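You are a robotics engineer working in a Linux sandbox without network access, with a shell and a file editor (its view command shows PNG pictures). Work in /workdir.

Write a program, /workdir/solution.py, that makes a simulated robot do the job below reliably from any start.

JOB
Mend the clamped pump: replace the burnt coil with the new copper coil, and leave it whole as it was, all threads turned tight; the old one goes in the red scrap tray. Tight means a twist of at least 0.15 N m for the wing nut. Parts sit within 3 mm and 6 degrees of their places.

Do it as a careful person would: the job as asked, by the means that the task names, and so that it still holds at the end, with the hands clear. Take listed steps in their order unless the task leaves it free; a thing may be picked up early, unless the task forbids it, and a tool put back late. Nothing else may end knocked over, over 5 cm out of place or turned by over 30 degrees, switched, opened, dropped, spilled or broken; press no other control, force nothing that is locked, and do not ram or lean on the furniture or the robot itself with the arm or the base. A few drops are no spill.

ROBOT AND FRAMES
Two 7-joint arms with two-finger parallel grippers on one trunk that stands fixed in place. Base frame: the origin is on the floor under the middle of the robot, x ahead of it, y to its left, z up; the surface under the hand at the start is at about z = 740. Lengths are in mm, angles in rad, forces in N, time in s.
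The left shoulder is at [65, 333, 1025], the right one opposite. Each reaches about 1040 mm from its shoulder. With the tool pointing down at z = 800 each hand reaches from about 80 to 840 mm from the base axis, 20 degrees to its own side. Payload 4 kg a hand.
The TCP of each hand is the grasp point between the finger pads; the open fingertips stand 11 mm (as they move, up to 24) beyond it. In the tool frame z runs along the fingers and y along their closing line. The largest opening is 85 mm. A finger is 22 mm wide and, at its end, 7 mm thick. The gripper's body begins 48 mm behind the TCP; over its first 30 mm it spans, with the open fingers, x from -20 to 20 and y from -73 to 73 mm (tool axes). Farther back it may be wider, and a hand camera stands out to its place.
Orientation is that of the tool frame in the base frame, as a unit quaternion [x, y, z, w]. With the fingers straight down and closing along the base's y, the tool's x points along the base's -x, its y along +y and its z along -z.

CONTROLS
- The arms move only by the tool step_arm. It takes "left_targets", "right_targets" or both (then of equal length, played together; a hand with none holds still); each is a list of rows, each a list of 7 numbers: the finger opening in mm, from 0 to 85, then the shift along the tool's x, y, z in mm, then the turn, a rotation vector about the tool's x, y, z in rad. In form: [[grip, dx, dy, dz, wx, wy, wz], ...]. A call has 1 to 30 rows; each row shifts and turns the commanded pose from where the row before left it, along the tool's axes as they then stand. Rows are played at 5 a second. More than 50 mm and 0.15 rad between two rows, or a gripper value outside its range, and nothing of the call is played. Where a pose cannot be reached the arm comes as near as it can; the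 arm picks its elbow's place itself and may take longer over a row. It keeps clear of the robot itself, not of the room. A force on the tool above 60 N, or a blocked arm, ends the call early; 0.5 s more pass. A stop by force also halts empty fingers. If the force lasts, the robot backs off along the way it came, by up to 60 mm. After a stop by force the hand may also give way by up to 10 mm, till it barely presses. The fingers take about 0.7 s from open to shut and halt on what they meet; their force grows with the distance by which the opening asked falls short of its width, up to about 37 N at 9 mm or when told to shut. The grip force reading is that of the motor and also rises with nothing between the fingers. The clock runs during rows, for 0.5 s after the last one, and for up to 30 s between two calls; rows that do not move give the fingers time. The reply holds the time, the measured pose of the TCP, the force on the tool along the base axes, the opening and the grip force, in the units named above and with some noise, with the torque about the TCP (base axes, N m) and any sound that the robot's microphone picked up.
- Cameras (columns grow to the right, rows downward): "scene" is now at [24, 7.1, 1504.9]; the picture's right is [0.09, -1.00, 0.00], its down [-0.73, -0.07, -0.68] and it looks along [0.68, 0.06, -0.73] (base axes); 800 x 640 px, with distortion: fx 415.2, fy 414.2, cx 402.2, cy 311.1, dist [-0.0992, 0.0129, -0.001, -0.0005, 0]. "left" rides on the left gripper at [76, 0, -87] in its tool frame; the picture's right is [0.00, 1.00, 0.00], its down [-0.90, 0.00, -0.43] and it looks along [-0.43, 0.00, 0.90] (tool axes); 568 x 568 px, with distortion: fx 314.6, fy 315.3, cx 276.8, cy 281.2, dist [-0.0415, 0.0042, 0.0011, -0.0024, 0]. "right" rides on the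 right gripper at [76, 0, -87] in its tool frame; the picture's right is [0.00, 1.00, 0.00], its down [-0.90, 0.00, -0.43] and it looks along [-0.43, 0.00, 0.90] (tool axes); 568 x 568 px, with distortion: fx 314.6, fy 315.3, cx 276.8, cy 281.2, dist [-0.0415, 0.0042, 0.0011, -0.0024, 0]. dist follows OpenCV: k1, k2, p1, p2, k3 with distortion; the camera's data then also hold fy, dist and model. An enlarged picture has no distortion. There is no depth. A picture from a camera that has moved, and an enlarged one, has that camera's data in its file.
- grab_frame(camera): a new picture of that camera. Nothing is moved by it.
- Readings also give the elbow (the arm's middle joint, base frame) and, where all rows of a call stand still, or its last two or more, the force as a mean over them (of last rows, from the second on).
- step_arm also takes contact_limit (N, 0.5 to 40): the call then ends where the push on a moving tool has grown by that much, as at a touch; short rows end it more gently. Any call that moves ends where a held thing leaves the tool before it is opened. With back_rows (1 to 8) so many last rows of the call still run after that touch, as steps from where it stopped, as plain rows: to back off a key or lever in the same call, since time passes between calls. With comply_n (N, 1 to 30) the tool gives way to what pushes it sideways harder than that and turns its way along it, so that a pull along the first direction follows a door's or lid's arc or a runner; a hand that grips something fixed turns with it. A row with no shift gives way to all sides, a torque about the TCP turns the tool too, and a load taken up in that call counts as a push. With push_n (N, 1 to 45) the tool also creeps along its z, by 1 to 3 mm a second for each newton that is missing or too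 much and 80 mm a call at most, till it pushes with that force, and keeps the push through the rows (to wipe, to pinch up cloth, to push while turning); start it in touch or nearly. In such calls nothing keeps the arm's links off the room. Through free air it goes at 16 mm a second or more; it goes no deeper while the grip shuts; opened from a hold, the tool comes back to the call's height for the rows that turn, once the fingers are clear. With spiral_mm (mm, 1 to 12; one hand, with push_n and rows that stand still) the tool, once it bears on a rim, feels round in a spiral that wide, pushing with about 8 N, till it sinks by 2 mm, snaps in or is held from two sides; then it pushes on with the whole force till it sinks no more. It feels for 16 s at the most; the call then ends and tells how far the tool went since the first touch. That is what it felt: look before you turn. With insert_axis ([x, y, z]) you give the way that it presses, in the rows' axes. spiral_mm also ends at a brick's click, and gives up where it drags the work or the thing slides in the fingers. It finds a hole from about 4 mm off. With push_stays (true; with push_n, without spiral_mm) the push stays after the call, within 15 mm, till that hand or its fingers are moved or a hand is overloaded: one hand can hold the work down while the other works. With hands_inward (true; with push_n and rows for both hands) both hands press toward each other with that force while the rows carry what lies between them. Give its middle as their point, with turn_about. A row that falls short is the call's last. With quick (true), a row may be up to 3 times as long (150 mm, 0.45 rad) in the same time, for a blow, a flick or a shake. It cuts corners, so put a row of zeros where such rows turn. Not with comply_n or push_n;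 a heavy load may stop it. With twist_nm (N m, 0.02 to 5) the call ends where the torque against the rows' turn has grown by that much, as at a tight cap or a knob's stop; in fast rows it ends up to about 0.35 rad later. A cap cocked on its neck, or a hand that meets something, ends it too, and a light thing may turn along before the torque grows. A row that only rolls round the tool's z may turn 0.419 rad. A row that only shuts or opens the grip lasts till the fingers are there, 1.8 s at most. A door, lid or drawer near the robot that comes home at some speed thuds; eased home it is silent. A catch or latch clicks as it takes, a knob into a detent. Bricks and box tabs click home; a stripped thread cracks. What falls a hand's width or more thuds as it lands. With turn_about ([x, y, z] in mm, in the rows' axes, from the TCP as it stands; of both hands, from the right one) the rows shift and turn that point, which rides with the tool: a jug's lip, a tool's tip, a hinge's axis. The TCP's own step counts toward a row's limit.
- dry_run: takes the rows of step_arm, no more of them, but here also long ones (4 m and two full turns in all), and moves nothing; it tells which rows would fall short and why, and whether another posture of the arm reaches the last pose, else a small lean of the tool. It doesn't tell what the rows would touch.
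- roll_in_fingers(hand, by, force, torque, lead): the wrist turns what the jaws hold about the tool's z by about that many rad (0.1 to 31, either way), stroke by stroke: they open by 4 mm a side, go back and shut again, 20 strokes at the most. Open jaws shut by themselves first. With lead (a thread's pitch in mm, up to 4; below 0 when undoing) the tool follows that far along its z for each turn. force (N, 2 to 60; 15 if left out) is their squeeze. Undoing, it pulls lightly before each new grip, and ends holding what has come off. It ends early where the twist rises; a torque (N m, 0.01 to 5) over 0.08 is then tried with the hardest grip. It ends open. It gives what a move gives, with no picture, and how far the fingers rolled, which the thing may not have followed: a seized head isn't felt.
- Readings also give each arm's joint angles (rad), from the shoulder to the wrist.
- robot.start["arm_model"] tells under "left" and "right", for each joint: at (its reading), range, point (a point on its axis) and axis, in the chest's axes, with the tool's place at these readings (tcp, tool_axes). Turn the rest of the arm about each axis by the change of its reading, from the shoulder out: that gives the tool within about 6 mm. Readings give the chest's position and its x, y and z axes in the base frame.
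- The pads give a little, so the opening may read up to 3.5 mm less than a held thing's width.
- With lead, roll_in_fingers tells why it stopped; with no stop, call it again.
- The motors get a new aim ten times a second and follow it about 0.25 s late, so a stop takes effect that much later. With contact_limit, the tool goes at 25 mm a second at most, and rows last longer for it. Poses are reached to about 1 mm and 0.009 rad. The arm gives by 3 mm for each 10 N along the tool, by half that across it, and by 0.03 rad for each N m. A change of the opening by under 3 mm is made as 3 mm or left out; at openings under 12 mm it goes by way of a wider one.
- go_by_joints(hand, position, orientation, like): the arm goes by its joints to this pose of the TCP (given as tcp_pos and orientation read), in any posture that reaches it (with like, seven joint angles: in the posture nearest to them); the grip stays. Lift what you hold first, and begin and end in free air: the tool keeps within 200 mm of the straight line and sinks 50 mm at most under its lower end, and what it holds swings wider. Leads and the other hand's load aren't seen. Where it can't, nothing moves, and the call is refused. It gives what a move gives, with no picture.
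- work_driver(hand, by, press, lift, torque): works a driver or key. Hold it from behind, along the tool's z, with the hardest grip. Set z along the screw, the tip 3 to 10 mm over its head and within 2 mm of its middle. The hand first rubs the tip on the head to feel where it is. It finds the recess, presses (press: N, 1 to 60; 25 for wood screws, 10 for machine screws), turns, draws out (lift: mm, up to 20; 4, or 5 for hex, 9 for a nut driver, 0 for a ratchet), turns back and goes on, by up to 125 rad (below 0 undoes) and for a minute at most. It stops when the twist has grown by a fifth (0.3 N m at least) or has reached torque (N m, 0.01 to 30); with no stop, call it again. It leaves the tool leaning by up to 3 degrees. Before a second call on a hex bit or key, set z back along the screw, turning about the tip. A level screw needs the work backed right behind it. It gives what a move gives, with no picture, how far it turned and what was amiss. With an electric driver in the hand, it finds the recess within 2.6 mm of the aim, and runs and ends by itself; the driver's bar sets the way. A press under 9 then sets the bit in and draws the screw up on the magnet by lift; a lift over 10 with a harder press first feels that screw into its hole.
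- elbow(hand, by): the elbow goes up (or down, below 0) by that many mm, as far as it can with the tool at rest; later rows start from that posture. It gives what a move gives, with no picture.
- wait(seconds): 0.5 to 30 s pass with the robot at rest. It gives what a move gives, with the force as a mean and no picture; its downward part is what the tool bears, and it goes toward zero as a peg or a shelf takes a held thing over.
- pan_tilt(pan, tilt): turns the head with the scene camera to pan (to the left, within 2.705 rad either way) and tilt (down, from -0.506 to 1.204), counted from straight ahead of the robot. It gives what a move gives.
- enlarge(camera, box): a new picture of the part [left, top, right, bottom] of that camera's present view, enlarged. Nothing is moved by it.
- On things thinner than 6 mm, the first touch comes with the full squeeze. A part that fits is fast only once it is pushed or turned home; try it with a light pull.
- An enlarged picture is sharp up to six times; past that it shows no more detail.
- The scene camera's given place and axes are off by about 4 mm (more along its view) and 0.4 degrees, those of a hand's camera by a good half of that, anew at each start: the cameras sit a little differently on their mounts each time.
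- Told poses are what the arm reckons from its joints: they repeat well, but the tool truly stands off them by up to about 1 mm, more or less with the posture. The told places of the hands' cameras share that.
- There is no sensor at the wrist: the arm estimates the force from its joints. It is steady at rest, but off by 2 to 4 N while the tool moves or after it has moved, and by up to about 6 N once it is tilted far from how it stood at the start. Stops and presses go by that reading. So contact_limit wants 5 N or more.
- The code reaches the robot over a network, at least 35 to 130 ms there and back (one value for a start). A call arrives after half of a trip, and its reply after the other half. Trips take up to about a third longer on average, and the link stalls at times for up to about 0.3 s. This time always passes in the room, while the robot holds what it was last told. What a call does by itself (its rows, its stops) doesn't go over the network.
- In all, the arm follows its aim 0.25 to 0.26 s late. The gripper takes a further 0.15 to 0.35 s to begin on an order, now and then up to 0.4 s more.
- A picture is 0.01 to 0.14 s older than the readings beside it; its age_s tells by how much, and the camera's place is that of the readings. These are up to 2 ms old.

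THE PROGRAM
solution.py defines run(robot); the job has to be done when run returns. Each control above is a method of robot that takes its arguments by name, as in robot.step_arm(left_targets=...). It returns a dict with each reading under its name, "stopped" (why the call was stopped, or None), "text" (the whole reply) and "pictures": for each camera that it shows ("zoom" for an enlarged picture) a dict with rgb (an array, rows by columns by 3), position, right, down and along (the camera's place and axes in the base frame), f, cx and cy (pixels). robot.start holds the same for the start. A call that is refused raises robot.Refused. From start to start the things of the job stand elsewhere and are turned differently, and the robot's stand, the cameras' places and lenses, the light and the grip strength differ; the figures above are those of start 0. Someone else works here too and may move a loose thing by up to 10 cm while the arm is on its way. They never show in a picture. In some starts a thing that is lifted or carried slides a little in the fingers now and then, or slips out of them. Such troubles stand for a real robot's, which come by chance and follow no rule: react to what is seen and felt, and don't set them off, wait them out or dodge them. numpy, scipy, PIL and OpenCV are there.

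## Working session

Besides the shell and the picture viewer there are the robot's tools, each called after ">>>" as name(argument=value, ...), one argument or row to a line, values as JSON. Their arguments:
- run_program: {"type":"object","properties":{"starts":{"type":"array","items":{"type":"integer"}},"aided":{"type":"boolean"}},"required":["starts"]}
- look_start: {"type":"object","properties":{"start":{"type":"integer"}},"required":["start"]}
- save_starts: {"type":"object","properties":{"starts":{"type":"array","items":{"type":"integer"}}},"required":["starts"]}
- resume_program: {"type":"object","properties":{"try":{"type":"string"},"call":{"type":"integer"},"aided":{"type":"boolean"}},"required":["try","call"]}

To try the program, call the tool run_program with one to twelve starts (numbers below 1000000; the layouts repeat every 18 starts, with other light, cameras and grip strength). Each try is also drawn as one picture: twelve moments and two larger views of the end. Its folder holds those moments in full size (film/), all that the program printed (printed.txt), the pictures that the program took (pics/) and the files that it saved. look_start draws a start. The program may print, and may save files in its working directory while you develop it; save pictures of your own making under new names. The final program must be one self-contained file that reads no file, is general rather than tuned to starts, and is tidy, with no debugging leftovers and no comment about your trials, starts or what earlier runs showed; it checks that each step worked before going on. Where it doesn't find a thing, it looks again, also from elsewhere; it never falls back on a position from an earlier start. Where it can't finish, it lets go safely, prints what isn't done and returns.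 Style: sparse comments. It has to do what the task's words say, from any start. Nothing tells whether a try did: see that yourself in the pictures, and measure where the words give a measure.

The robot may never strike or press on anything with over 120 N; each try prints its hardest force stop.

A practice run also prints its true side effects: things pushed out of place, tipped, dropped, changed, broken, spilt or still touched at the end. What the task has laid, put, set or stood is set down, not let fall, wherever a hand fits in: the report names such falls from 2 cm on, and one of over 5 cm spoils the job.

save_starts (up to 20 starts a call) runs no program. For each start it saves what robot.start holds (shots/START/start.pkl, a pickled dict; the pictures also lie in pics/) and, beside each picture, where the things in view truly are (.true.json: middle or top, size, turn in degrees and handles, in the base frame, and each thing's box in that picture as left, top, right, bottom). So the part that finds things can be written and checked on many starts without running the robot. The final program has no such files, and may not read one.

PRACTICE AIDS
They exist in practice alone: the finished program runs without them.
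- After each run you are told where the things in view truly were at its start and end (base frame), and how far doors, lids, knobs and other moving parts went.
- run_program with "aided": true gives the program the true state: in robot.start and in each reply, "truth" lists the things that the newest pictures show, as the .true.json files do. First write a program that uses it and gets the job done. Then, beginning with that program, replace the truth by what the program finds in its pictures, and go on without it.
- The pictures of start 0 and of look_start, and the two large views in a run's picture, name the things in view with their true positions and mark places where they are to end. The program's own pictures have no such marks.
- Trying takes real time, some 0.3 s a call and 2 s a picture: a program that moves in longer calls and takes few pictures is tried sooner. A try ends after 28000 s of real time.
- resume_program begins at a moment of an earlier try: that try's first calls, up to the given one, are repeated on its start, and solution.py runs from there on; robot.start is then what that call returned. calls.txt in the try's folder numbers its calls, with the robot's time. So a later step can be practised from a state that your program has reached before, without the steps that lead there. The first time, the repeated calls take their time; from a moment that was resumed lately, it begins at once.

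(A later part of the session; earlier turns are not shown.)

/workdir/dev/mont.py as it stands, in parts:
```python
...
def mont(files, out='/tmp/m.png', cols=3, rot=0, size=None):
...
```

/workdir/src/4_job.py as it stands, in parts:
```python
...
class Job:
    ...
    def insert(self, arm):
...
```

>>> run_program(
  starts=[54,55,56,57,58,59,60,61,62,63,64,65],
  aided=false,
)

```text
start 54: the program ran to its end; ended at 1126 s after 706 calls; force stops 0; side effects: none; picture: runs/037_start54/film.png
truly, at the start (base frame, mm): copper coil middle [668.0, 221.0, 783.0], turned -90.0 degrees; new copper coil middle [595.0, -68.0, 759.0], turned -94.0 degrees; terminal bridge middle [668.0, 200.0, 807.0], turned -90.0 degrees; rotor housing middle [668.0, 200.0, 833.0], turned -90.0 degrees; seal ring middle [668.0, 200.0, 848.0], turned -90.0 degrees; volute cover middle [654.0, 200.0, 875.0], turned -90.0 degrees; wing nut middle [668.0, 253.0, 867.0], turned -90.0 degrees; wing nut middle [668.0, 147.0, 867.0], turned -90.0 degrees; burnt coil middle [668.0, 179.0, 783.0], turned -90.0 degrees; red scrap tray top [728.0, -20.0, 744.0], turned -90.0 degrees; rotor middle [688.0, 510.0, 824.0], turned -90.0 degrees
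truly, at the end (base frame, mm): copper coil middle [668.0, 221.0, 783.0], turned -90.0 degrees; new copper coil middle [668.0, 178.0, 783.0], turned -90.0 degrees; terminal bridge middle [668.0, 199.0, 807.0], turned -90.0 degrees; rotor housing middle [669.0, 199.0, 833.0], turned -90.0 degrees; seal ring middle [669.0, 199.0, 848.0], turned -90.0 degrees; volute cover middle [655.0, 200.0, 875.0], turned -90.0 degrees; wing nut middle [668.0, 253.0, 867.0], turned -60.0 degrees; wing nut middle [668.0, 147.0, 867.0], turned -51.0 degrees; burnt coil middle [727.0, -20.0, 763.0], turned -30.0 degrees; red scrap tray top [728.0, -20.0, 744.0], turned -90.0 degrees; thumb nut middle [576.0, 573.0, 759.0], turned -90.0 degrees
Trying again: the fingers missed the terminal bridge.
The right wing nut is tight at 0.62 N m.
The left wing nut is tight at 0.82 N m.

start 55: the program ran to its end; ended at 1094 s after 666 calls; force stops 0; side effects: none; picture: runs/037_start55/film.png
truly, at the start (base frame, mm): copper coil middle [668.0, 221.0, 783.0], turned -90.0 degrees; new copper coil middle [742.0, 215.0, 759.0], turned -90.0 degrees; terminal bridge middle [668.0, 200.0, 807.0], turned -90.0 degrees; rotor housing middle [668.0, 200.0, 833.0], turned -90.0 degrees; seal ring middle [668.0, 200.0, 848.0], turned -90.0 degrees; volute cover middle [654.0, 200.0, 875.0], turned -90.0 degrees; wing nut middle [668.0, 253.0, 867.0], turned -90.0 degrees; wing nut middle [668.0, 147.0, 867.0], turned -90.0 degrees; burnt coil middle [668.0, 179.0, 783.0], turned -90.0 degrees; red scrap tray top [621.0, -23.0, 744.0], turned 93.0 degrees; rotor middle [688.0, 510.0, 824.0], turned -90.0 degrees; thumb nut middle [576.0, 573.0, 759.0], turned -90.0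 degrees; thumb nut middle [576.0, 623.0, 759.0], turned -90.0 degrees; link plug middle [688.0, 565.0, 766.0], turned -90.0 degrees; spinner cap middle [631.0, 615.0, 763.0], turned -90.0 degrees; fan capacitor middle [756.0, 503.0, 767.0], turned -90.0 degrees
truly, at the end (base frame, mm): copper coil middle [668.0, 221.0, 783.0], turned -90.0 degrees; new copper coil middle [668.0, 179.0, 783.0], turned 90.0 degrees; terminal bridge middle [668.0, 199.0, 807.0], turned -90.0 degrees; rotor housing middle [668.0, 199.0, 833.0], turned -90.0 degrees; seal ring middle [668.0, 199.0, 848.0], turned -90.0 degrees; volute cover middle [654.0, 199.0, 875.0], turned -90.0 degrees; wing nut middle [668.0, 253.0, 867.0], turned -41.0 degrees; wing nut middle [668.0, 147.0, 867.0], turned -51.0 degrees; burnt coil middle [620.0, -24.0, 763.0], turned 32.0 degrees; red scrap tray top [621.0, -23.0, 744.0], turned 93.0 degrees; thumb nut middle [576.0, 573.0, 759.0], turned -90.0 degrees
The right wing nut is tight at 0.56 N m.
The left wing nut is tight at 0.56 N m.

start 56: the program ran to its end; ended at 1140 s after 678 calls; force stops 0; side effects: none; picture: runs/037_start56/film.png
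truly, at the start (base frame, mm): copper coil middle [668.0, 121.0, 783.0], turned -90.0 degrees; new copper coil middle [479.0, 10.0, 759.0], turned 64.0 degrees; terminal bridge middle [668.0, 100.0, 807.0], turned -90.0 degrees; rotor housing middle [668.0, 100.0, 833.0], turned -90.0 degrees; seal ring middle [668.0, 100.0, 848.0], turned -90.0 degrees; volute cover middle [654.0, 100.0, 875.0], turned -90.0 degrees; wing nut middle [668.0, 153.0, 867.0], turned -90.0 degrees; wing nut middle [668.0, 47.0, 867.0], turned -90.0 degrees; burnt coil middle [668.0, 79.0, 783.0], turned -90.0 degrees; red scrap tray top [728.0, -120.0, 744.0], turned -90.0 degrees; rotor middle [688.0, 410.0, 824.0], turned -90.0 degrees; thumb nut middle [576.0, 473.0, 759.0], turned -90.0 degrees; thumb nut middle [576.0, 523.0, 759.0], turned -90.0 degrees; link plug middle [688.0, 465.0, 766.0], turned -90.0 degrees; spinner cap middle [631.0, 515.0, 763.0], turned -90.0 degrees; fan capacitor middle [756.0, 403.0, 767.0], turned -90.0 degrees
truly, at the end (base frame, mm): copper coil middle [668.0, 121.0, 783.0], turned -90.0 degrees; new copper coil middle [668.0, 78.0, 783.0], turned -90.0 degrees; terminal bridge middle [668.0, 101.0, 807.0], turned -90.0 degrees; rotor housing middle [669.0, 99.0, 833.0], turned -90.0 degrees; seal ring middle [669.0, 99.0, 848.0], turned -90.0 degrees; volute cover middle [654.0, 100.0, 875.0], turned -91.0 degrees; wing nut middle [668.0, 153.0, 867.0], turned -50.0 degrees; wing nut middle [668.0, 47.0, 867.0], turned -59.0 degrees; burnt coil middle [713.0, -120.0, 763.0], turned 1.0 degrees; red scrap tray top [728.0, -120.0, 744.0], turned -90.0 degrees; thumb nut middle [576.0, 523.0, 759.0], turned -90.0 degrees; thumb nut middle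 [576.0, 473.0, 759.0], turned -90.0 degrees; thumb nut middle [576.0, 573.0, 759.0], turned -90.0 degrees
The right wing nut is tight at 0.63 N m.
Trying again: the fingers missed the left wing nut.
The left wing nut is tight at 0.58 N m.

start 57: the program ran to its end; ended at 1058 s after 651 calls; force stops 0; side effects: none; picture: runs/037_start57/film.png
truly, at the start (base frame, mm): copper coil middle [668.0, 121.0, 783.0], turned -90.0 degrees; new copper coil middle [682.0, -48.0, 759.0], turned -75.0 degrees; terminal bridge middle [668.0, 100.0, 807.0], turned -90.0 degrees; rotor housing middle [668.0, 100.0, 833.0], turned -90.0 degrees; seal ring middle [668.0, 100.0, 848.0], turned -90.0 degrees; volute cover middle [654.0, 100.0, 875.0], turned -90.0 degrees; wing nut middle [668.0, 153.0, 867.0], turned -90.0 degrees; wing nut middle [668.0, 47.0, 867.0], turned -90.0 degrees; burnt coil middle [668.0, 79.0, 783.0], turned -90.0 degrees; red scrap tray top [547.0, 54.0, 744.0], turned -97.0 degrees; red scrap tray middle [547.0, 54.0, 757.0], turned -97.0 degrees
truly, at the end (base frame, mm): copper coil middle [668.0, 121.0, 783.0], turned -90.0 degrees; new copper coil middle [668.0, 79.0, 783.0], turned -90.0 degrees; terminal bridge middle [668.0, 99.0, 807.0], turned -91.0 degrees; rotor housing middle [668.0, 100.0, 833.0], turned -90.0 degrees; seal ring middle [668.0, 101.0, 848.0], turned -90.0 degrees; volute cover middle [654.0, 100.0, 875.0], turned -91.0 degrees; wing nut middle [668.0, 153.0, 867.0], turned -49.0 degrees; wing nut middle [668.0, 47.0, 867.0], turned -63.0 degrees; burnt coil middle [547.0, 54.0, 763.0], turned 173.0 degrees; red scrap tray top [547.0, 54.0, 744.0], turned -97.0 degrees; thumb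 nut middle [576.0, 523.0, 759.0], turned -90.0 degrees; thumb nut middle [576.0, 473.0, 759.0], turned -90.0 degrees; thumb nut middle [576.0, 573.0, 759.0], turned -90.0 degrees
The right wing nut is tight at 0.72 N m.
The left wing nut is tight at 0.45 N m.

start 58: the program ran to its end; ended at 1092 s after 647 calls; force stops 0; side effects: none; picture: runs/037_start58/film.png
truly, at the start (base frame, mm): copper coil middle [668.0, 121.0, 783.0], turned -90.0 degrees; new copper coil middle [571.0, 229.0, 759.0], turned 112.0 degrees; terminal bridge middle [668.0, 100.0, 807.0], turned -90.0 degrees; rotor housing middle [668.0, 100.0, 833.0], turned -90.0 degrees; seal ring middle [668.0, 100.0, 848.0], turned -90.0 degrees; volute cover middle [654.0, 100.0, 875.0], turned -90.0 degrees; wing nut middle [668.0, 153.0, 867.0], turned -90.0 degrees; wing nut middle [668.0, 47.0, 867.0], turned -90.0 degrees; burnt coil middle [668.0, 79.0, 783.0], turned -90.0 degrees; red scrap tray top [531.0, -41.0, 744.0], turned 48.0 degrees; red scrap tray middle [531.0, -41.0, 757.0], turned 48.0 degrees
truly, at the end (base frame, mm): copper coil middle [668.0, 121.0, 783.0], turned -90.0 degrees; new copper coil middle [668.0, 79.0, 783.0], turned 90.0 degrees; terminal bridge middle [668.0, 100.0, 807.0], turned -90.0 degrees; rotor housing middle [669.0, 99.0, 833.0], turned -90.0 degrees; seal ring middle [669.0, 99.0, 848.0], turned -90.0 degrees; volute cover middle [655.0, 100.0, 875.0], turned -90.0 degrees; wing nut middle [668.0, 153.0, 867.0], turned -51.0 degrees; wing nut middle [668.0, 47.0, 867.0], turned -59.0 degrees; burnt coil middle [531.0, -40.0, 763.0], turned 108.0 degrees; red scrap tray top [531.0, -41.0, 744.0], turned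 48.0 degrees; thumb nut middle [576.0, 523.0, 759.0], turned -90.0 degrees; thumb nut middle [576.0, 473.0, 759.0], turned -90.0 degrees; thumb nut middle [576.0, 573.0, 759.0], turned -90.0 degrees
The right wing nut is tight at 0.52 N m.
The left wing nut is tight at 0.63 N m.

start 59: the program ran to its end; ended at 1116 s after 676 calls; force stops 0; side effects: none; picture: runs/037_start59/film.png
truly, at the start (base frame, mm): copper coil middle [618.0, -29.0, 783.0], turned -90.0 degrees; new copper coil middle [515.0, 75.0, 759.0], turned 54.0 degrees; terminal bridge middle [618.0, -50.0, 807.0], turned -90.0 degrees; rotor housing middle [618.0, -50.0, 833.0], turned -90.0 degrees; seal ring middle [618.0, -50.0, 848.0], turned -90.0 degrees; volute cover middle [604.0, -50.0, 875.0], turned -90.0 degrees; wing nut middle [618.0, 3.0, 867.0], turned -90.0 degrees; wing nut middle [618.0, -103.0, 867.0], turned -90.0 degrees; burnt coil middle [618.0, -71.0, 783.0], turned -90.0 degrees; red scrap tray top [498.0, -80.0, 744.0], turned -104.0 degrees; red scrap tray middle [498.0, -80.0, 757.0], turned -104.0 degrees; rotor middle [638.0, 260.0, 824.0], turned -90.0 degrees; shop towel middle [618.0, -477.0, 759.0], its own corners [[591.0, -444.0, 741.0], [561.0, -573.0, 743.0], [695.0, -523.0, 741.0], [605.0, -374.0, 741.0]], 18% lying open; thumb nut middle [526.0, 323.0, 759.0], turned -90.0 degrees; link plug middle [638.0, 315.0, 766.0], turned -90.0 degrees; thumb nut middle [526.0, 373.0, 759.0], turned -90.0 degrees
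truly, at the end (base frame, mm): copper coil middle [618.0, -29.0, 783.0], turned -90.0 degrees; new copper coil middle [618.0, -72.0, 783.0], turned -90.0 degrees; terminal bridge middle [618.0, -50.0, 807.0], turned -90.0 degrees; rotor housing middle [618.0, -51.0, 833.0], turned -90.0 degrees; seal ring middle [618.0, -51.0, 848.0], turned -90.0 degrees; volute cover middle [604.0, -51.0, 875.0], turned -90.0 degrees; wing nut middle [618.0, 3.0, 867.0], turned 178.0 degrees; wing nut middle [618.0, -103.0, 867.0], turned 169.0 degrees; burnt coil middle [497.0, -81.0, 763.0], turned -104.0 degrees; red scrap tray top [498.0, -80.0, 744.0], turned -104.0 degrees; thumb nut middle [526.0, 473.0, 759.0], turned -90.0 degrees; thumb nut middle [526.0, 423.0, 759.0], turned -90.0 degrees; thumb nut middle [526.0, 373.0, 759.0], turned -90.0 degrees
Trying again: the right wing nut slipped out of the fingers.
The right wing nut is tight at 0.56 N m.
The left wing nut is tight at 0.58 N m.

start 60: the program ran to its end; ended at 1111 s after 663 calls; force stops 0; side effects: none; picture: runs/037_start60/film.png
truly, at the start (base frame, mm): copper coil middle [668.0, 121.0, 783.0], turned -90.0 degrees; new copper coil middle [520.0, -96.0, 759.0], turned 2.0 degrees; terminal bridge middle [668.0, 100.0, 807.0], turned -90.0 degrees; rotor housing middle [668.0, 100.0, 833.0], turned -90.0 degrees; seal ring middle [668.0, 100.0, 848.0], turned -90.0 degrees; volute cover middle [654.0, 100.0, 875.0], turned -90.0 degrees; wing nut middle [668.0, 153.0, 867.0], turned -90.0 degrees; wing nut middle [668.0, 47.0, 867.0], turned -90.0 degrees; burnt coil middle [668.0, 79.0, 783.0], turned -90.0 degrees; red scrap tray top [667.0, -74.0, 744.0],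 turned -15.0 degrees
truly, at the end (base frame, mm): copper coil middle [668.0, 121.0, 783.0], turned -90.0 degrees; new copper coil middle [668.0, 79.0, 783.0], turned -90.0 degrees; terminal bridge middle [669.0, 99.0, 807.0], turned -90.0 degrees; rotor housing middle [667.0, 100.0, 833.0], turned -90.0 degrees; seal ring middle [667.0, 100.0, 848.0], turned -90.0 degrees; volute cover middle [655.0, 100.0, 875.0], turned -90.0 degrees; wing nut middle [668.0, 153.0, 867.0], turned -50.0 degrees; wing nut middle [668.0, 47.0, 867.0], turned -59.0 degrees; burnt coil middle [667.0, -75.0, 763.0], turned 15.0 degrees; red scrap tray top [667.0, -74.0, 744.0], turned -15.0 degrees; thumb nut middle [576.0, 523.0, 759.0], turned -90.0 degrees; thumb nut middle [576.0, 473.0, 759.0], turned -90.0 degrees; thumb nut middle [576.0, 573.0, 759.0], turned -90.0 degrees
Trying again: the right wing nut slipped out of the fingers.
The right wing nut is tight at 0.71 N m.
The left wing nut is tight at 0.50 N m.

start 61: the program ran to its end; ended at 1075 s after 658 calls; force stops 0; side effects: none; picture: runs/037_start61/film.png
truly, at the start (base frame, mm): copper coil middle [618.0, 71.0, 783.0], turned -90.0 degrees; new copper coil middle [593.0, 218.0, 759.0], turned -4.0 degrees; terminal bridge middle [618.0, 50.0, 807.0], turned -90.0 degrees; rotor housing middle [618.0, 50.0, 833.0], turned -90.0 degrees; seal ring middle [618.0, 50.0, 848.0], turned -90.0 degrees; volute cover middle [604.0, 50.0, 875.0], turned -90.0 degrees; wing nut middle [618.0, 103.0, 867.0], turned -90.0 degrees; wing nut middle [618.0, -3.0, 867.0], turned -90.0 degrees; burnt coil middle [618.0, 29.0, 783.0], turned -90.0 degrees; red scrap tray top [611.0, -171.0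, 744.0], turned -157.0 degrees; rotor middle [638.0, 360.0, 824.0], turned -90.0 degrees; red scrap tray middle [611.0, -171.0, 757.0], turned -157.0 degrees; thumb nut middle [526.0, 423.0, 759.0], turned -90.0 degrees; shop towel middle [618.0, -377.0, 759.0], its own corners [[591.0, -344.0, 741.0], [561.0, -473.0, 743.0], [695.0, -423.0, 741.0], [605.0, -274.0, 741.0]], 18% lying open
truly, at the end (base frame, mm): copper coil middle [618.0, 71.0, 783.0], turned -90.0 degrees; new copper coil middle [618.0, 29.0, 783.0], turned -90.0 degrees; terminal bridge middle [617.0, 50.0, 807.0], turned -90.0 degrees; rotor housing middle [618.0, 49.0, 833.0], turned -90.0 degrees; seal ring middle [618.0, 49.0, 848.0], turned -90.0 degrees; volute cover middle [604.0, 50.0, 875.0], turned -90.0 degrees; wing nut middle [618.0, 103.0, 867.0], turned -57.0 degrees; wing nut middle [618.0, -3.0, 867.0], turned -65.0 degrees; burnt coil middle [626.0, -166.0, 763.0], turned -37.0 degrees; red scrap tray top [611.0, -171.0, 744.0], turned -157.0 degrees; thumb nut middle [526.0, 523.0, 759.0], turned -90.0 degrees; thumb nut middle [526.0, 473.0, 759.0], turned -90.0 degrees; thumb nut middle [526.0, 573.0, 759.0], turned -90.0 degrees; thumb nut middle [526.0, 423.0, 759.0], turned -90.0 degrees; spinner cap middle [581.0, 465.0, 763.0], turned -90.0 degrees; drive collar middle [581.0, 540.0, 757.0], turned -90.0 degrees
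Trying again: the cover slipped out of the fingers.
The right wing nut is tight at 0.60 N m.
The left wing nut is tight at 0.37 N m.

start 62: the program ran to its end; ended at 1090 s after 650 calls; force stops 0; side effects: none; picture: runs/037_start62/film.png
truly, at the start (base frame, mm): copper coil middle [618.0, 171.0, 783.0], turned -90.0 degrees; new copper coil middle [479.0, 5.0, 759.0], turned -59.0 degrees; terminal bridge middle [618.0, 150.0, 807.0], turned -90.0 degrees; rotor housing middle [618.0, 150.0, 833.0], turned -90.0 degrees; volute cover middle [604.0, 150.0, 875.0], turned -90.0 degrees; wing nut middle [618.0, 203.0, 867.0], turned -90.0 degrees; wing nut middle [618.0, 97.0, 867.0], turned -90.0 degrees; burnt coil middle [618.0, 129.0, 783.0], turned -90.0 degrees; red scrap tray top [678.0, -70.0, 744.0], turned -90.0 degrees; rotor middle [638.0, 460.0, 824.0], turned -90.0 degrees; thumb nut middle [526.0, 523.0, 759.0], turned -90.0 degrees; thumb nut middle [526.0, 573.0, 759.0], turned -90.0 degrees; link plug middle [638.0, 515.0, 766.0], turned -90.0 degrees; spinner cap middle [581.0, 565.0, 763.0], turned -90.0 degrees
truly, at the end (base frame, mm): copper coil middle [618.0, 171.0, 783.0], turned -90.0 degrees; new copper coil middle [618.0, 129.0, 783.0], turned -90.0 degrees; terminal bridge middle [617.0, 150.0, 807.0], turned -90.0 degrees; rotor housing middle [619.0, 150.0, 833.0], turned -90.0 degrees; seal ring middle [619.0, 150.0, 848.0], turned -90.0 degrees; volute cover middle [605.0, 150.0, 875.0], turned -90.0 degrees; wing nut middle [618.0, 203.0, 867.0], turned -47.0 degrees; wing nut middle [618.0, 97.0, 867.0], turned -56.0 degrees; burnt coil middle [679.0, -71.0, 763.0], turned 0.0 degrees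; red scrap tray top [678.0, -70.0, 744.0], turned -90.0 degrees; thumb nut middle [526.0, 523.0, 759.0], turned -90.0 degrees; thumb nut middle [526.0, 573.0, 759.0], turned -90.0 degrees; thumb nut middle [526.0, 623.0, 759.0], turned -90.0 degrees; thumb nut middle [526.0, 673.0, 759.0], turned -90.0 degrees; spinner cap middle [581.0, 565.0, 763.0], turned -90.0 degrees
The right wing nut is tight at 0.53 N m.
The left wing nut is tight at 0.53 N m.

start 63: the program ran to its end; ended at 1089 s after 671 calls; force stops 0; side effects: none; picture: runs/037_start63/film.png
truly, at the start (base frame, mm): copper coil middle [668.0, 121.0, 783.0], turned -90.0 degrees; new copper coil middle [493.0, 77.0, 759.0], turned -71.0 degrees; terminal bridge middle [668.0, 100.0, 807.0], turned -90.0 degrees; rotor housing middle [668.0, 100.0, 833.0], turned -90.0 degrees; seal ring middle [668.0, 100.0, 848.0], turned -90.0 degrees; volute cover middle [654.0, 100.0, 875.0], turned -90.0 degrees; wing nut middle [668.0, 153.0, 867.0], turned -90.0 degrees; wing nut middle [668.0, 47.0, 867.0], turned -90.0 degrees; burnt coil middle [668.0, 79.0, 783.0], turned -90.0 degrees; red scrap tray top [728.0, -120.0, 744.0], turned -90.0 degrees
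truly, at the end (base frame, mm): copper coil middle [668.0, 121.0, 783.0], turned -90.0 degrees; new copper coil middle [668.0, 79.0, 783.0], turned 90.0 degrees; terminal bridge middle [668.0, 100.0, 807.0], turned -90.0 degrees; rotor housing middle [668.0, 100.0, 833.0], turned -90.0 degrees; seal ring middle [668.0, 100.0, 848.0], turned -90.0 degrees; volute cover middle [654.0, 100.0, 875.0], turned -90.0 degrees; wing nut middle [668.0, 153.0, 867.0], turned -50.0 degrees; wing nut middle [668.0, 47.0, 867.0], turned -59.0 degrees; burnt coil middle [728.0, -120.0, 763.0], turned -90.0 degrees; red scrap tray top [728.0, -120.0, 744.0], turned -90.0 degrees; thumb nut middle [576.0, 523.0, 759.0], turned -90.0 degrees; thumb nut middle [576.0, 473.0, 759.0], turned -90.0 degrees; thumb nut middle [576.0, 573.0, 759.0], turned -90.0 degrees
The right wing nut is tight at 0.56 N m.
The left wing nut is tight at 0.55 N m.

start 64: the program ran to its end; ended at 1089 s after 678 calls; force stops 0; side effects: none; picture: runs/037_start64/film.png
truly, at the start (base frame, mm): copper coil middle [668.0, 121.0, 783.0], turned -90.0 degrees; new copper coil middle [527.0, 126.0, 759.0], turned -168.0 degrees; terminal bridge middle [668.0, 100.0, 807.0], turned -90.0 degrees; rotor housing middle [668.0, 100.0, 833.0], turned -90.0 degrees; seal ring middle [668.0, 100.0, 848.0], turned -90.0 degrees; volute cover middle [654.0, 100.0, 875.0], turned -90.0 degrees; wing nut middle [668.0, 153.0, 867.0], turned -90.0 degrees; wing nut middle [668.0, 47.0, 867.0], turned -90.0 degrees; burnt coil middle [668.0, 79.0, 783.0], turned -90.0 degrees; red scrap tray top [728.0, -120.0, 744.0], turned -90.0 degrees; thumb nut middle [576.0, 473.0, 759.0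], turned -90.0 degrees
truly, at the end (base frame, mm): copper coil middle [668.0, 121.0, 783.0], turned -90.0 degrees; new copper coil middle [668.0, 79.0, 783.0], turned -90.0 degrees; terminal bridge middle [668.0, 101.0, 807.0], turned -90.0 degrees; rotor housing middle [668.0, 100.0, 833.0], turned -91.0 degrees; seal ring middle [668.0, 100.0, 848.0], turned -90.0 degrees; volute cover middle [655.0, 100.0, 875.0], turned -90.0 degrees; wing nut middle [668.0, 153.0, 867.0], turned -50.0 degrees; wing nut middle [668.0, 47.0, 867.0], turned -59.0 degrees; burnt coil middle [728.0, -120.0, 763.0], turned 180.0 degrees; red scrap tray top [728.0, -120.0, 744.0], turned -90.0 degrees; thumb nut middle [576.0, 523.0, 759.0], turned -90.0 degrees; thumb nut middle [576.0, 473.0, 759.0], turned -90.0 degrees; thumb nut middle [576.0, 573.0, 759.0], turned -90.0 degrees
The right wing nut is tight at 0.59 N m.
The left wing nut is tight at 0.43 N m.

start 65: the program ran to its end; ended at 1319 s after 776 calls; force stops 0; side effects: none; picture: runs/037_start65/film.png
truly, at the start (base frame, mm): copper coil middle [618.0, 171.0, 783.0], turned -90.0 degrees; new copper coil middle [481.0, -155.0, 759.0], turned -32.0 degrees; terminal bridge middle [618.0, 150.0, 807.0], turned -90.0 degrees; rotor housing middle [618.0, 150.0, 833.0], turned -90.0 degrees; seal ring middle [618.0, 150.0, 848.0], turned -90.0 degrees; volute cover middle [604.0, 150.0, 875.0], turned -90.0 degrees; wing nut middle [618.0, 203.0, 867.0], turned -90.0 degrees; wing nut middle [618.0, 97.0, 867.0], turned -90.0 degrees; burnt coil middle [618.0, 129.0, 783.0], turned -90.0 degrees; red scrap tray top [643.0, -6.0, 744.0], turned 91.0 degrees
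truly, at the end (base frame, mm): copper coil middle [618.0, 171.0, 783.0], turned -90.0 degrees; new copper coil middle [619.0, 129.0, 783.0], turned -90.0 degrees; terminal bridge middle [619.0, 149.0, 807.0], turned -90.0 degrees; rotor housing middle [619.0, 150.0, 833.0], turned -90.0 degrees; seal ring middle [618.0, 150.0, 848.0], turned -90.0 degrees; volute cover middle [605.0, 150.0, 875.0], turned -90.0 degrees; wing nut middle [618.0, 203.0, 867.0], turned -47.0 degrees; wing nut middle [618.0, 97.0, 867.0], turned -57.0 degrees; burnt coil middle [644.0, -7.0, 763.0], turned 31.0 degrees; red scrap tray top [643.0, -6.0, 744.0], turned 91.0 degrees; thumb nut middle [526.0, 523.0, 759.0], turned -90.0 degrees; thumb nut middle [526.0, 573.0, 759.0], turned -90.0 degrees; thumb nut middle [526.0, 623.0, 759.0], turned -90.0 degrees; thumb nut middle [526.0, 673.0, 759.0], turned -90.0 degrees; spinner cap middle [581.0, 565.0, 763.0], turned -90.0 degrees
Trying again: the new coil slipped out of the fingers.
Trying again: the cover did not go home.
Trying again: the cover slipped out of the fingers.
The right wing nut is tight at 0.51 N m.
The left wing nut is tight at 0.65 N m.
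```

View /workdir/runs/037_start65/film.png

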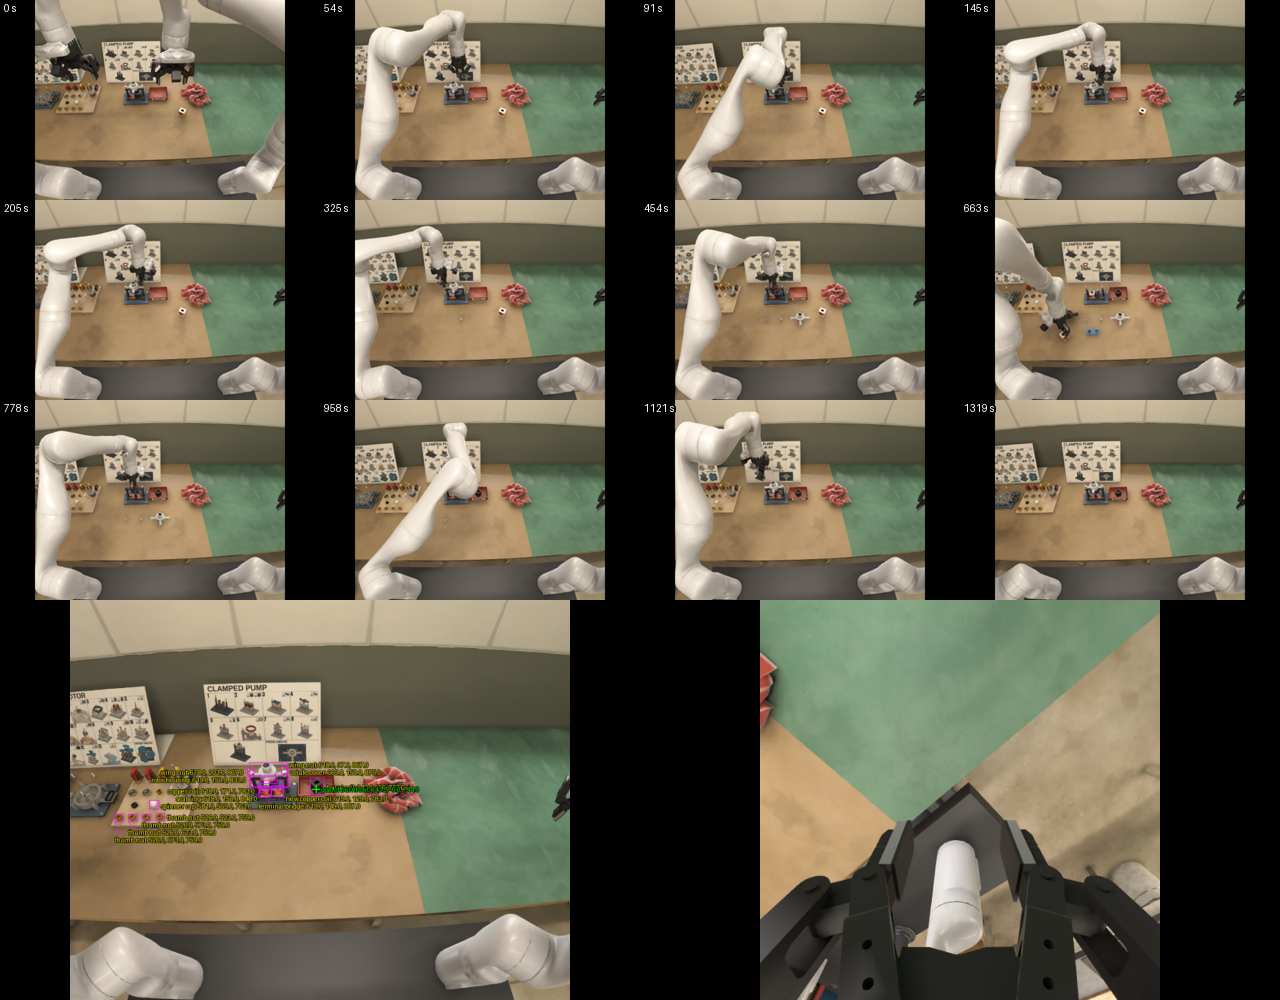

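```bash
cd /workdir; ls runs/037_start65 runs/037_start65/film; ls runs/037_start65/pics | wc -l; head -30 runs/037_start65/calls.txt | cut -c1-200; cat dev/mont.py | head -30; grep -il "crack\|thud" runs/037_start*/*.txt
```

```text
runs/037_start65:
calls.txt
film
film.png
pics
printed.txt
solution.py

runs/037_start65/film:
00_0s.png
01_54s.png
02_91s.png
03_145s.png
04_205s.png
05_325s.png
06_454s.png
07_663s.png
08_778s.png
09_958s.png
10_1121s.png
11_1319s.png
178
1 9.4 s go_by_joints
2 17.1 s go_by_joints
3 17.3 s enlarge
4 17.5 s enlarge
5 19.0 s enlarge
6 19.1 s enlarge
7 19.6 s enlarge
8 20.6 s enlarge
9 21.0 s enlarge
10 22.1 s enlarge
11 23.2 s enlarge
12 26.1 s step_arm
13 29.5 s go_by_joints
14 32.7 s step_arm
15 33.5 s step_arm
16 33.6 s enlarge
17 37.2 s step_arm
18 38.0 s step_arm
19 38.1 s enlarge
20 41.6 s step_arm
21 42.5 s step_arm
22 42.5 s enlarge
23 45.0 s step_arm
24 45.8 s step_arm
25 45.9 s enlarge
26 48.8 s step_arm
27 49.6 s step_arm
28 53.7 s step_arm
29 53.8 s enlarge
30 54.2 s enlarge
import sys
from PIL import Image, ImageDraw
def mont(files, out='/tmp/m.png', cols=3, rot=0, size=None):
    ims=[Image.open(f).convert('RGB').rotate(rot,expand=True) for f in files]
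    if size: ims=[i.resize((size,int(size*i.height/i.width)),Image.LANCZOS) for i in ims]
    w=max(i.width for i in ims);h=max(i.height for i in ims)
    W=Image.new('RGB',(w*min(cols,len(ims)),h*((len(ims)+cols-1)//cols)))
    for k,i in enumerate(ims):
        ImageDraw.Draw(i).text((3,3),'/'.join(files[k].split('/')[-2:]),fill=(255,255,0))
        W.paste(i,((k%cols)*w,(k//cols)*h))
    W.save(out)
if __name__=='__main__':
    import argparse
    a=argparse.ArgumentParser();a.add_argument('f',nargs='+');a.add_argument('-o',default='/tmp/m.png');a.add_argument('-c',type=int,default=3);a.add_argument('-r',type=int,default=0);a.add_argument('-s',type=int,default=None)
    a=a.parse_args();mont(a.f,a.o,a.c,a.r,a.s)
```

```bash
cd /workdir; python3 - <<'E'
import glob,json,sys
sys.path.insert(0,'dev')
from mont import mont
last=[]
for s in range(54,66):
    ps=sorted(glob.glob(f'runs/037_start{s}/pics/*.png'))
    last.append(ps)
    print(s,len(ps),[p.split('/')[-1] for p in ps[-4:]])
mont([p[-2] for p in last],'/tmp/m.png',4,0,360)
E
```

```text
54 74 ['623_zoom.png', '632_zoom.png', '645_zoom.png', '646_zoom.png']
55 88 ['608_zoom.png', '617_zoom.png', '630_zoom.png', '631_zoom.png']
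56 78 ['614_zoom.png', '626_zoom.png', '639_zoom.png', '640_zoom.png']
57 70 ['584_zoom.png', '592_zoom.png', '601_zoom.png', '602_zoom.png']
58 69 ['572_zoom.png', '580_zoom.png', '594_zoom.png', '595_zoom.png']
59 73 ['604_zoom.png', '613_zoom.png', '626_zoom.png', '627_zoom.png']
60 73 ['597_zoom.png', '608_zoom.png', '619_zoom.png', '620_zoom.png']
61 72 ['589_zoom.png', '598_zoom.png', '611_zoom.png', '612_zoom.png']
62 70 ['583_zoom.png', '591_zoom.png', '604_zoom.png', '605_zoom.png']
63 74 ['598_zoom.png', '611_zoom.png', '624_zoom.png', '625_zoom.png']
64 72 ['615_zoom.png', '624_zoom.png', '635_zoom.png', '636_zoom.png']
65 89 ['705_zoom.png', '717_zoom.png', '730_zoom.png', '731_zoom.png']
```

View /tmp/m.png

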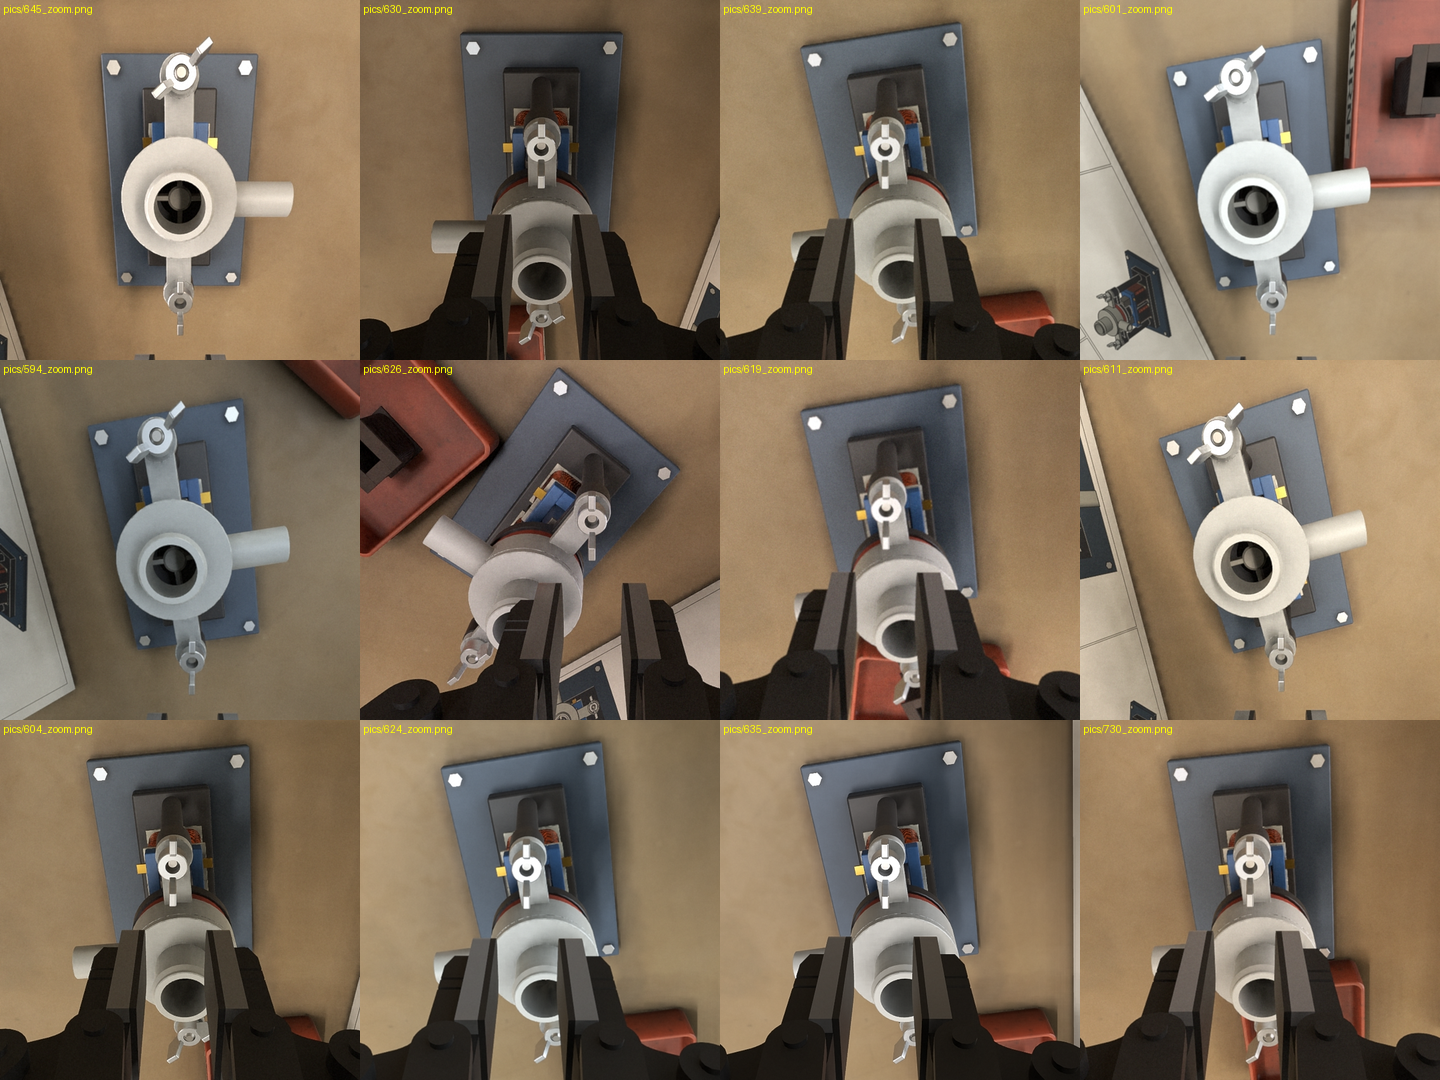

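```bash
cd /workdir; for s in 54 56 65; do echo == $s; ls runs/037_start$s/pics/*.png | sed 's/.*\///; s/_zoom.png//' | tr '\n' ' '; echo; done; echo; ls runs/037_start63/pics/*.png | sed 's/.*\///; s/_zoom.png//' | tr '\n' ' '; python3 - <<'E'
import glob,sys
sys.path.insert(0,'dev')
from mont import mont
ps=sorted(glob.glob('runs/037_start54/pics/*_zoom.png'))
mont(ps[24:66],'/tmp/m.png',7,0,220)
E
```

```text
== 54
000_left.png 000_right.png 000_scene.png 005 006 007 008 009 010 011 012 019 023 026 030 035 036 158 162 163 273 277 278 290 295 299 300 312 317 321 322 331 336 339 343 344 354 355 364 368 378 379 390 391 395 402 406 407 411 418 419 429 430 434 441 442 452 453 455 456 457 461 469 470 479 480 485 497 510 511 623 632 645 646 
== 56
000_left.png 000_right.png 000_scene.png 005 006 007 008 009 010 011 012 013 020 024 028 031 036 037 146 149 150 252 256 257 267 272 277 278 289 295 299 300 310 315 318 321 322 334 339 343 354 355 365 370 380 381 394 395 399 410 411 421 422 426 437 438 444 445 447 448 449 453 461 462 471 472 476 485 497 498 599 605 609 610 614 626 639 640 
== 65
000_left.png 000_right.png 000_scene.png 005 006 007 008 009 010 011 012 013 020 024 028 031 036 037 154 158 159 273 277 278 287 292 296 297 309 314 319 320 331 337 340 343 344 356 357 363 367 376 377 384 387 391 394 399 411 417 426 437 438 444 445 450 457 458 466 467 471 482 483 496 497 499 500 501 505 514 515 528 533 537 546 547 551 562 563 569 570 574 582 596 597 705 717 730 731 

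000_left.png 000_right.png 000_scene.png 005 006 007 008 009 010 011 012 013 020 024 027 031 036 037 144 148 149 257 261 262 272 277 281 282 292 297 302 303 311 316 320 323 324 336 342 347 359 360 366 371 382 383 391 392 398 406 407 413 414 418 426 427 436 437 439 440 441 445 456 457 466 467 471 482 494 495 598 611 624 625 
```

View /tmp/m.png

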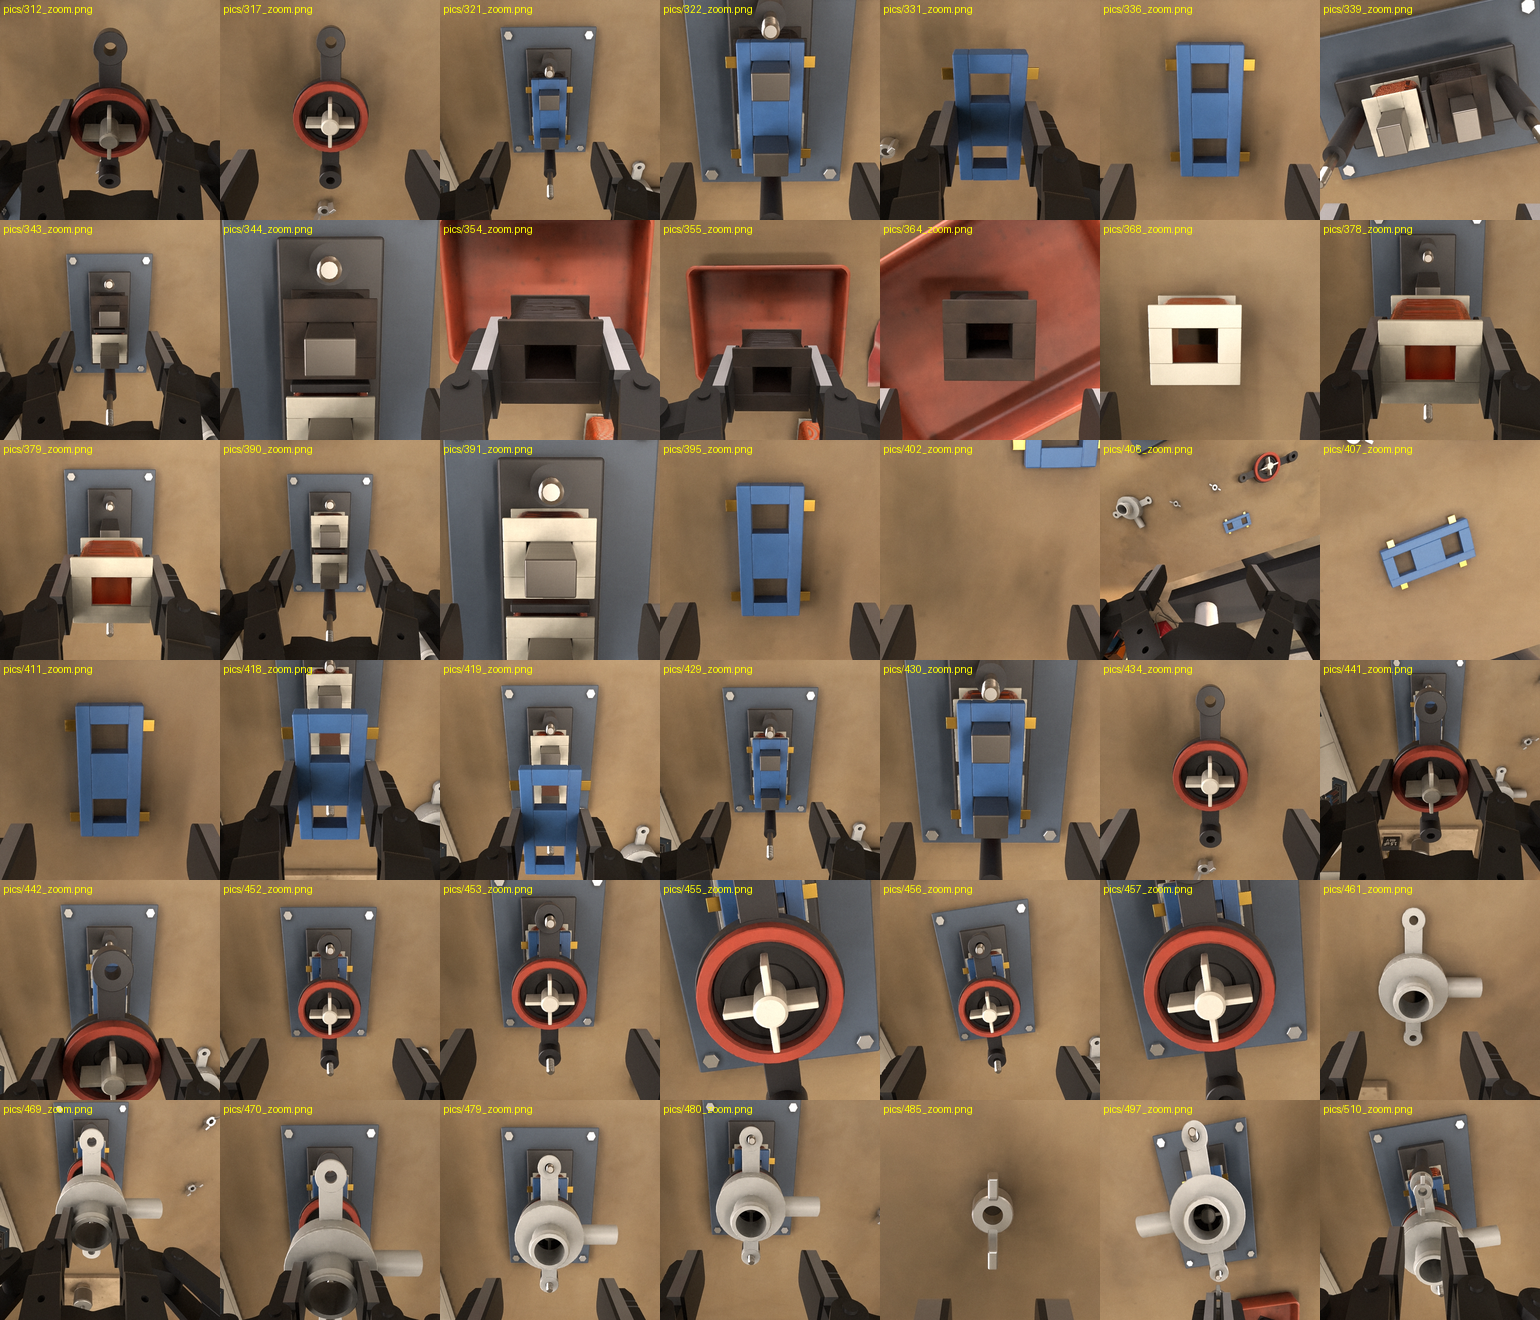

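```bash
cd /workdir; python3 - <<'E'
import glob,sys
sys.path.insert(0,'dev')
from mont import mont
f=[f'runs/037_start65/pics/{n}_zoom.png' for n in (505,514,515,528,533,537,546,547,551,562,563,570)]+[f'runs/037_start56/pics/{n}_zoom.png' for n in (599,605,609,610,614,626)]
mont(f,'/tmp/m.png',6,0,260)
E
sed -n 505,552p runs/037_start65/calls.txt | tr '\n' ';'
```

```text
505 869.9 s step_arm;506 871.7 s step_arm;507 874.2 s step_arm;508 874.3 s enlarge;509 875.6 s enlarge;510 877.5 s step_arm;511 878.3 s step_arm;512 881.1 s step_arm;513 882.5 s step_arm;514 884.1 s step_arm;515 884.2 s enlarge;516 884.7 s enlarge;517 886.6 s step_arm;518 888.5 s step_arm;519 890.3 s step_arm;520 890.4 s enlarge;521 892.4 s step_arm;522 894.9 s step_arm;523 896.1 s step_arm;524 897.3 s step_arm;525 899.4 s step_arm;526 905.3 s step_arm;527 906.5 s step_arm;528 906.6 s enlarge;529 908.5 s step_arm;530 909.4 s step_arm;531 910.2 s step_arm;532 911.0 s step_arm;533 911.8 s step_arm;534 914.1 s step_arm;535 919.0 s step_arm;536 924.3 s step_arm;537 925.5 s step_arm;538 926.8 s step_arm;539 928.4 s step_arm;540 929.2 s step_arm;541 929.3 s enlarge;542 929.8 s enlarge;543 934.5 s step_arm;544 935.8 s step_arm;545 937.2 s step_arm;546 939.1 s step_arm;547 941.1 s step_arm;548 942.0 s step_arm;549 943.2 s step_arm;550 946.5 s step_arm;551 947.7 s step_arm;552 948.9 s step_arm;
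```

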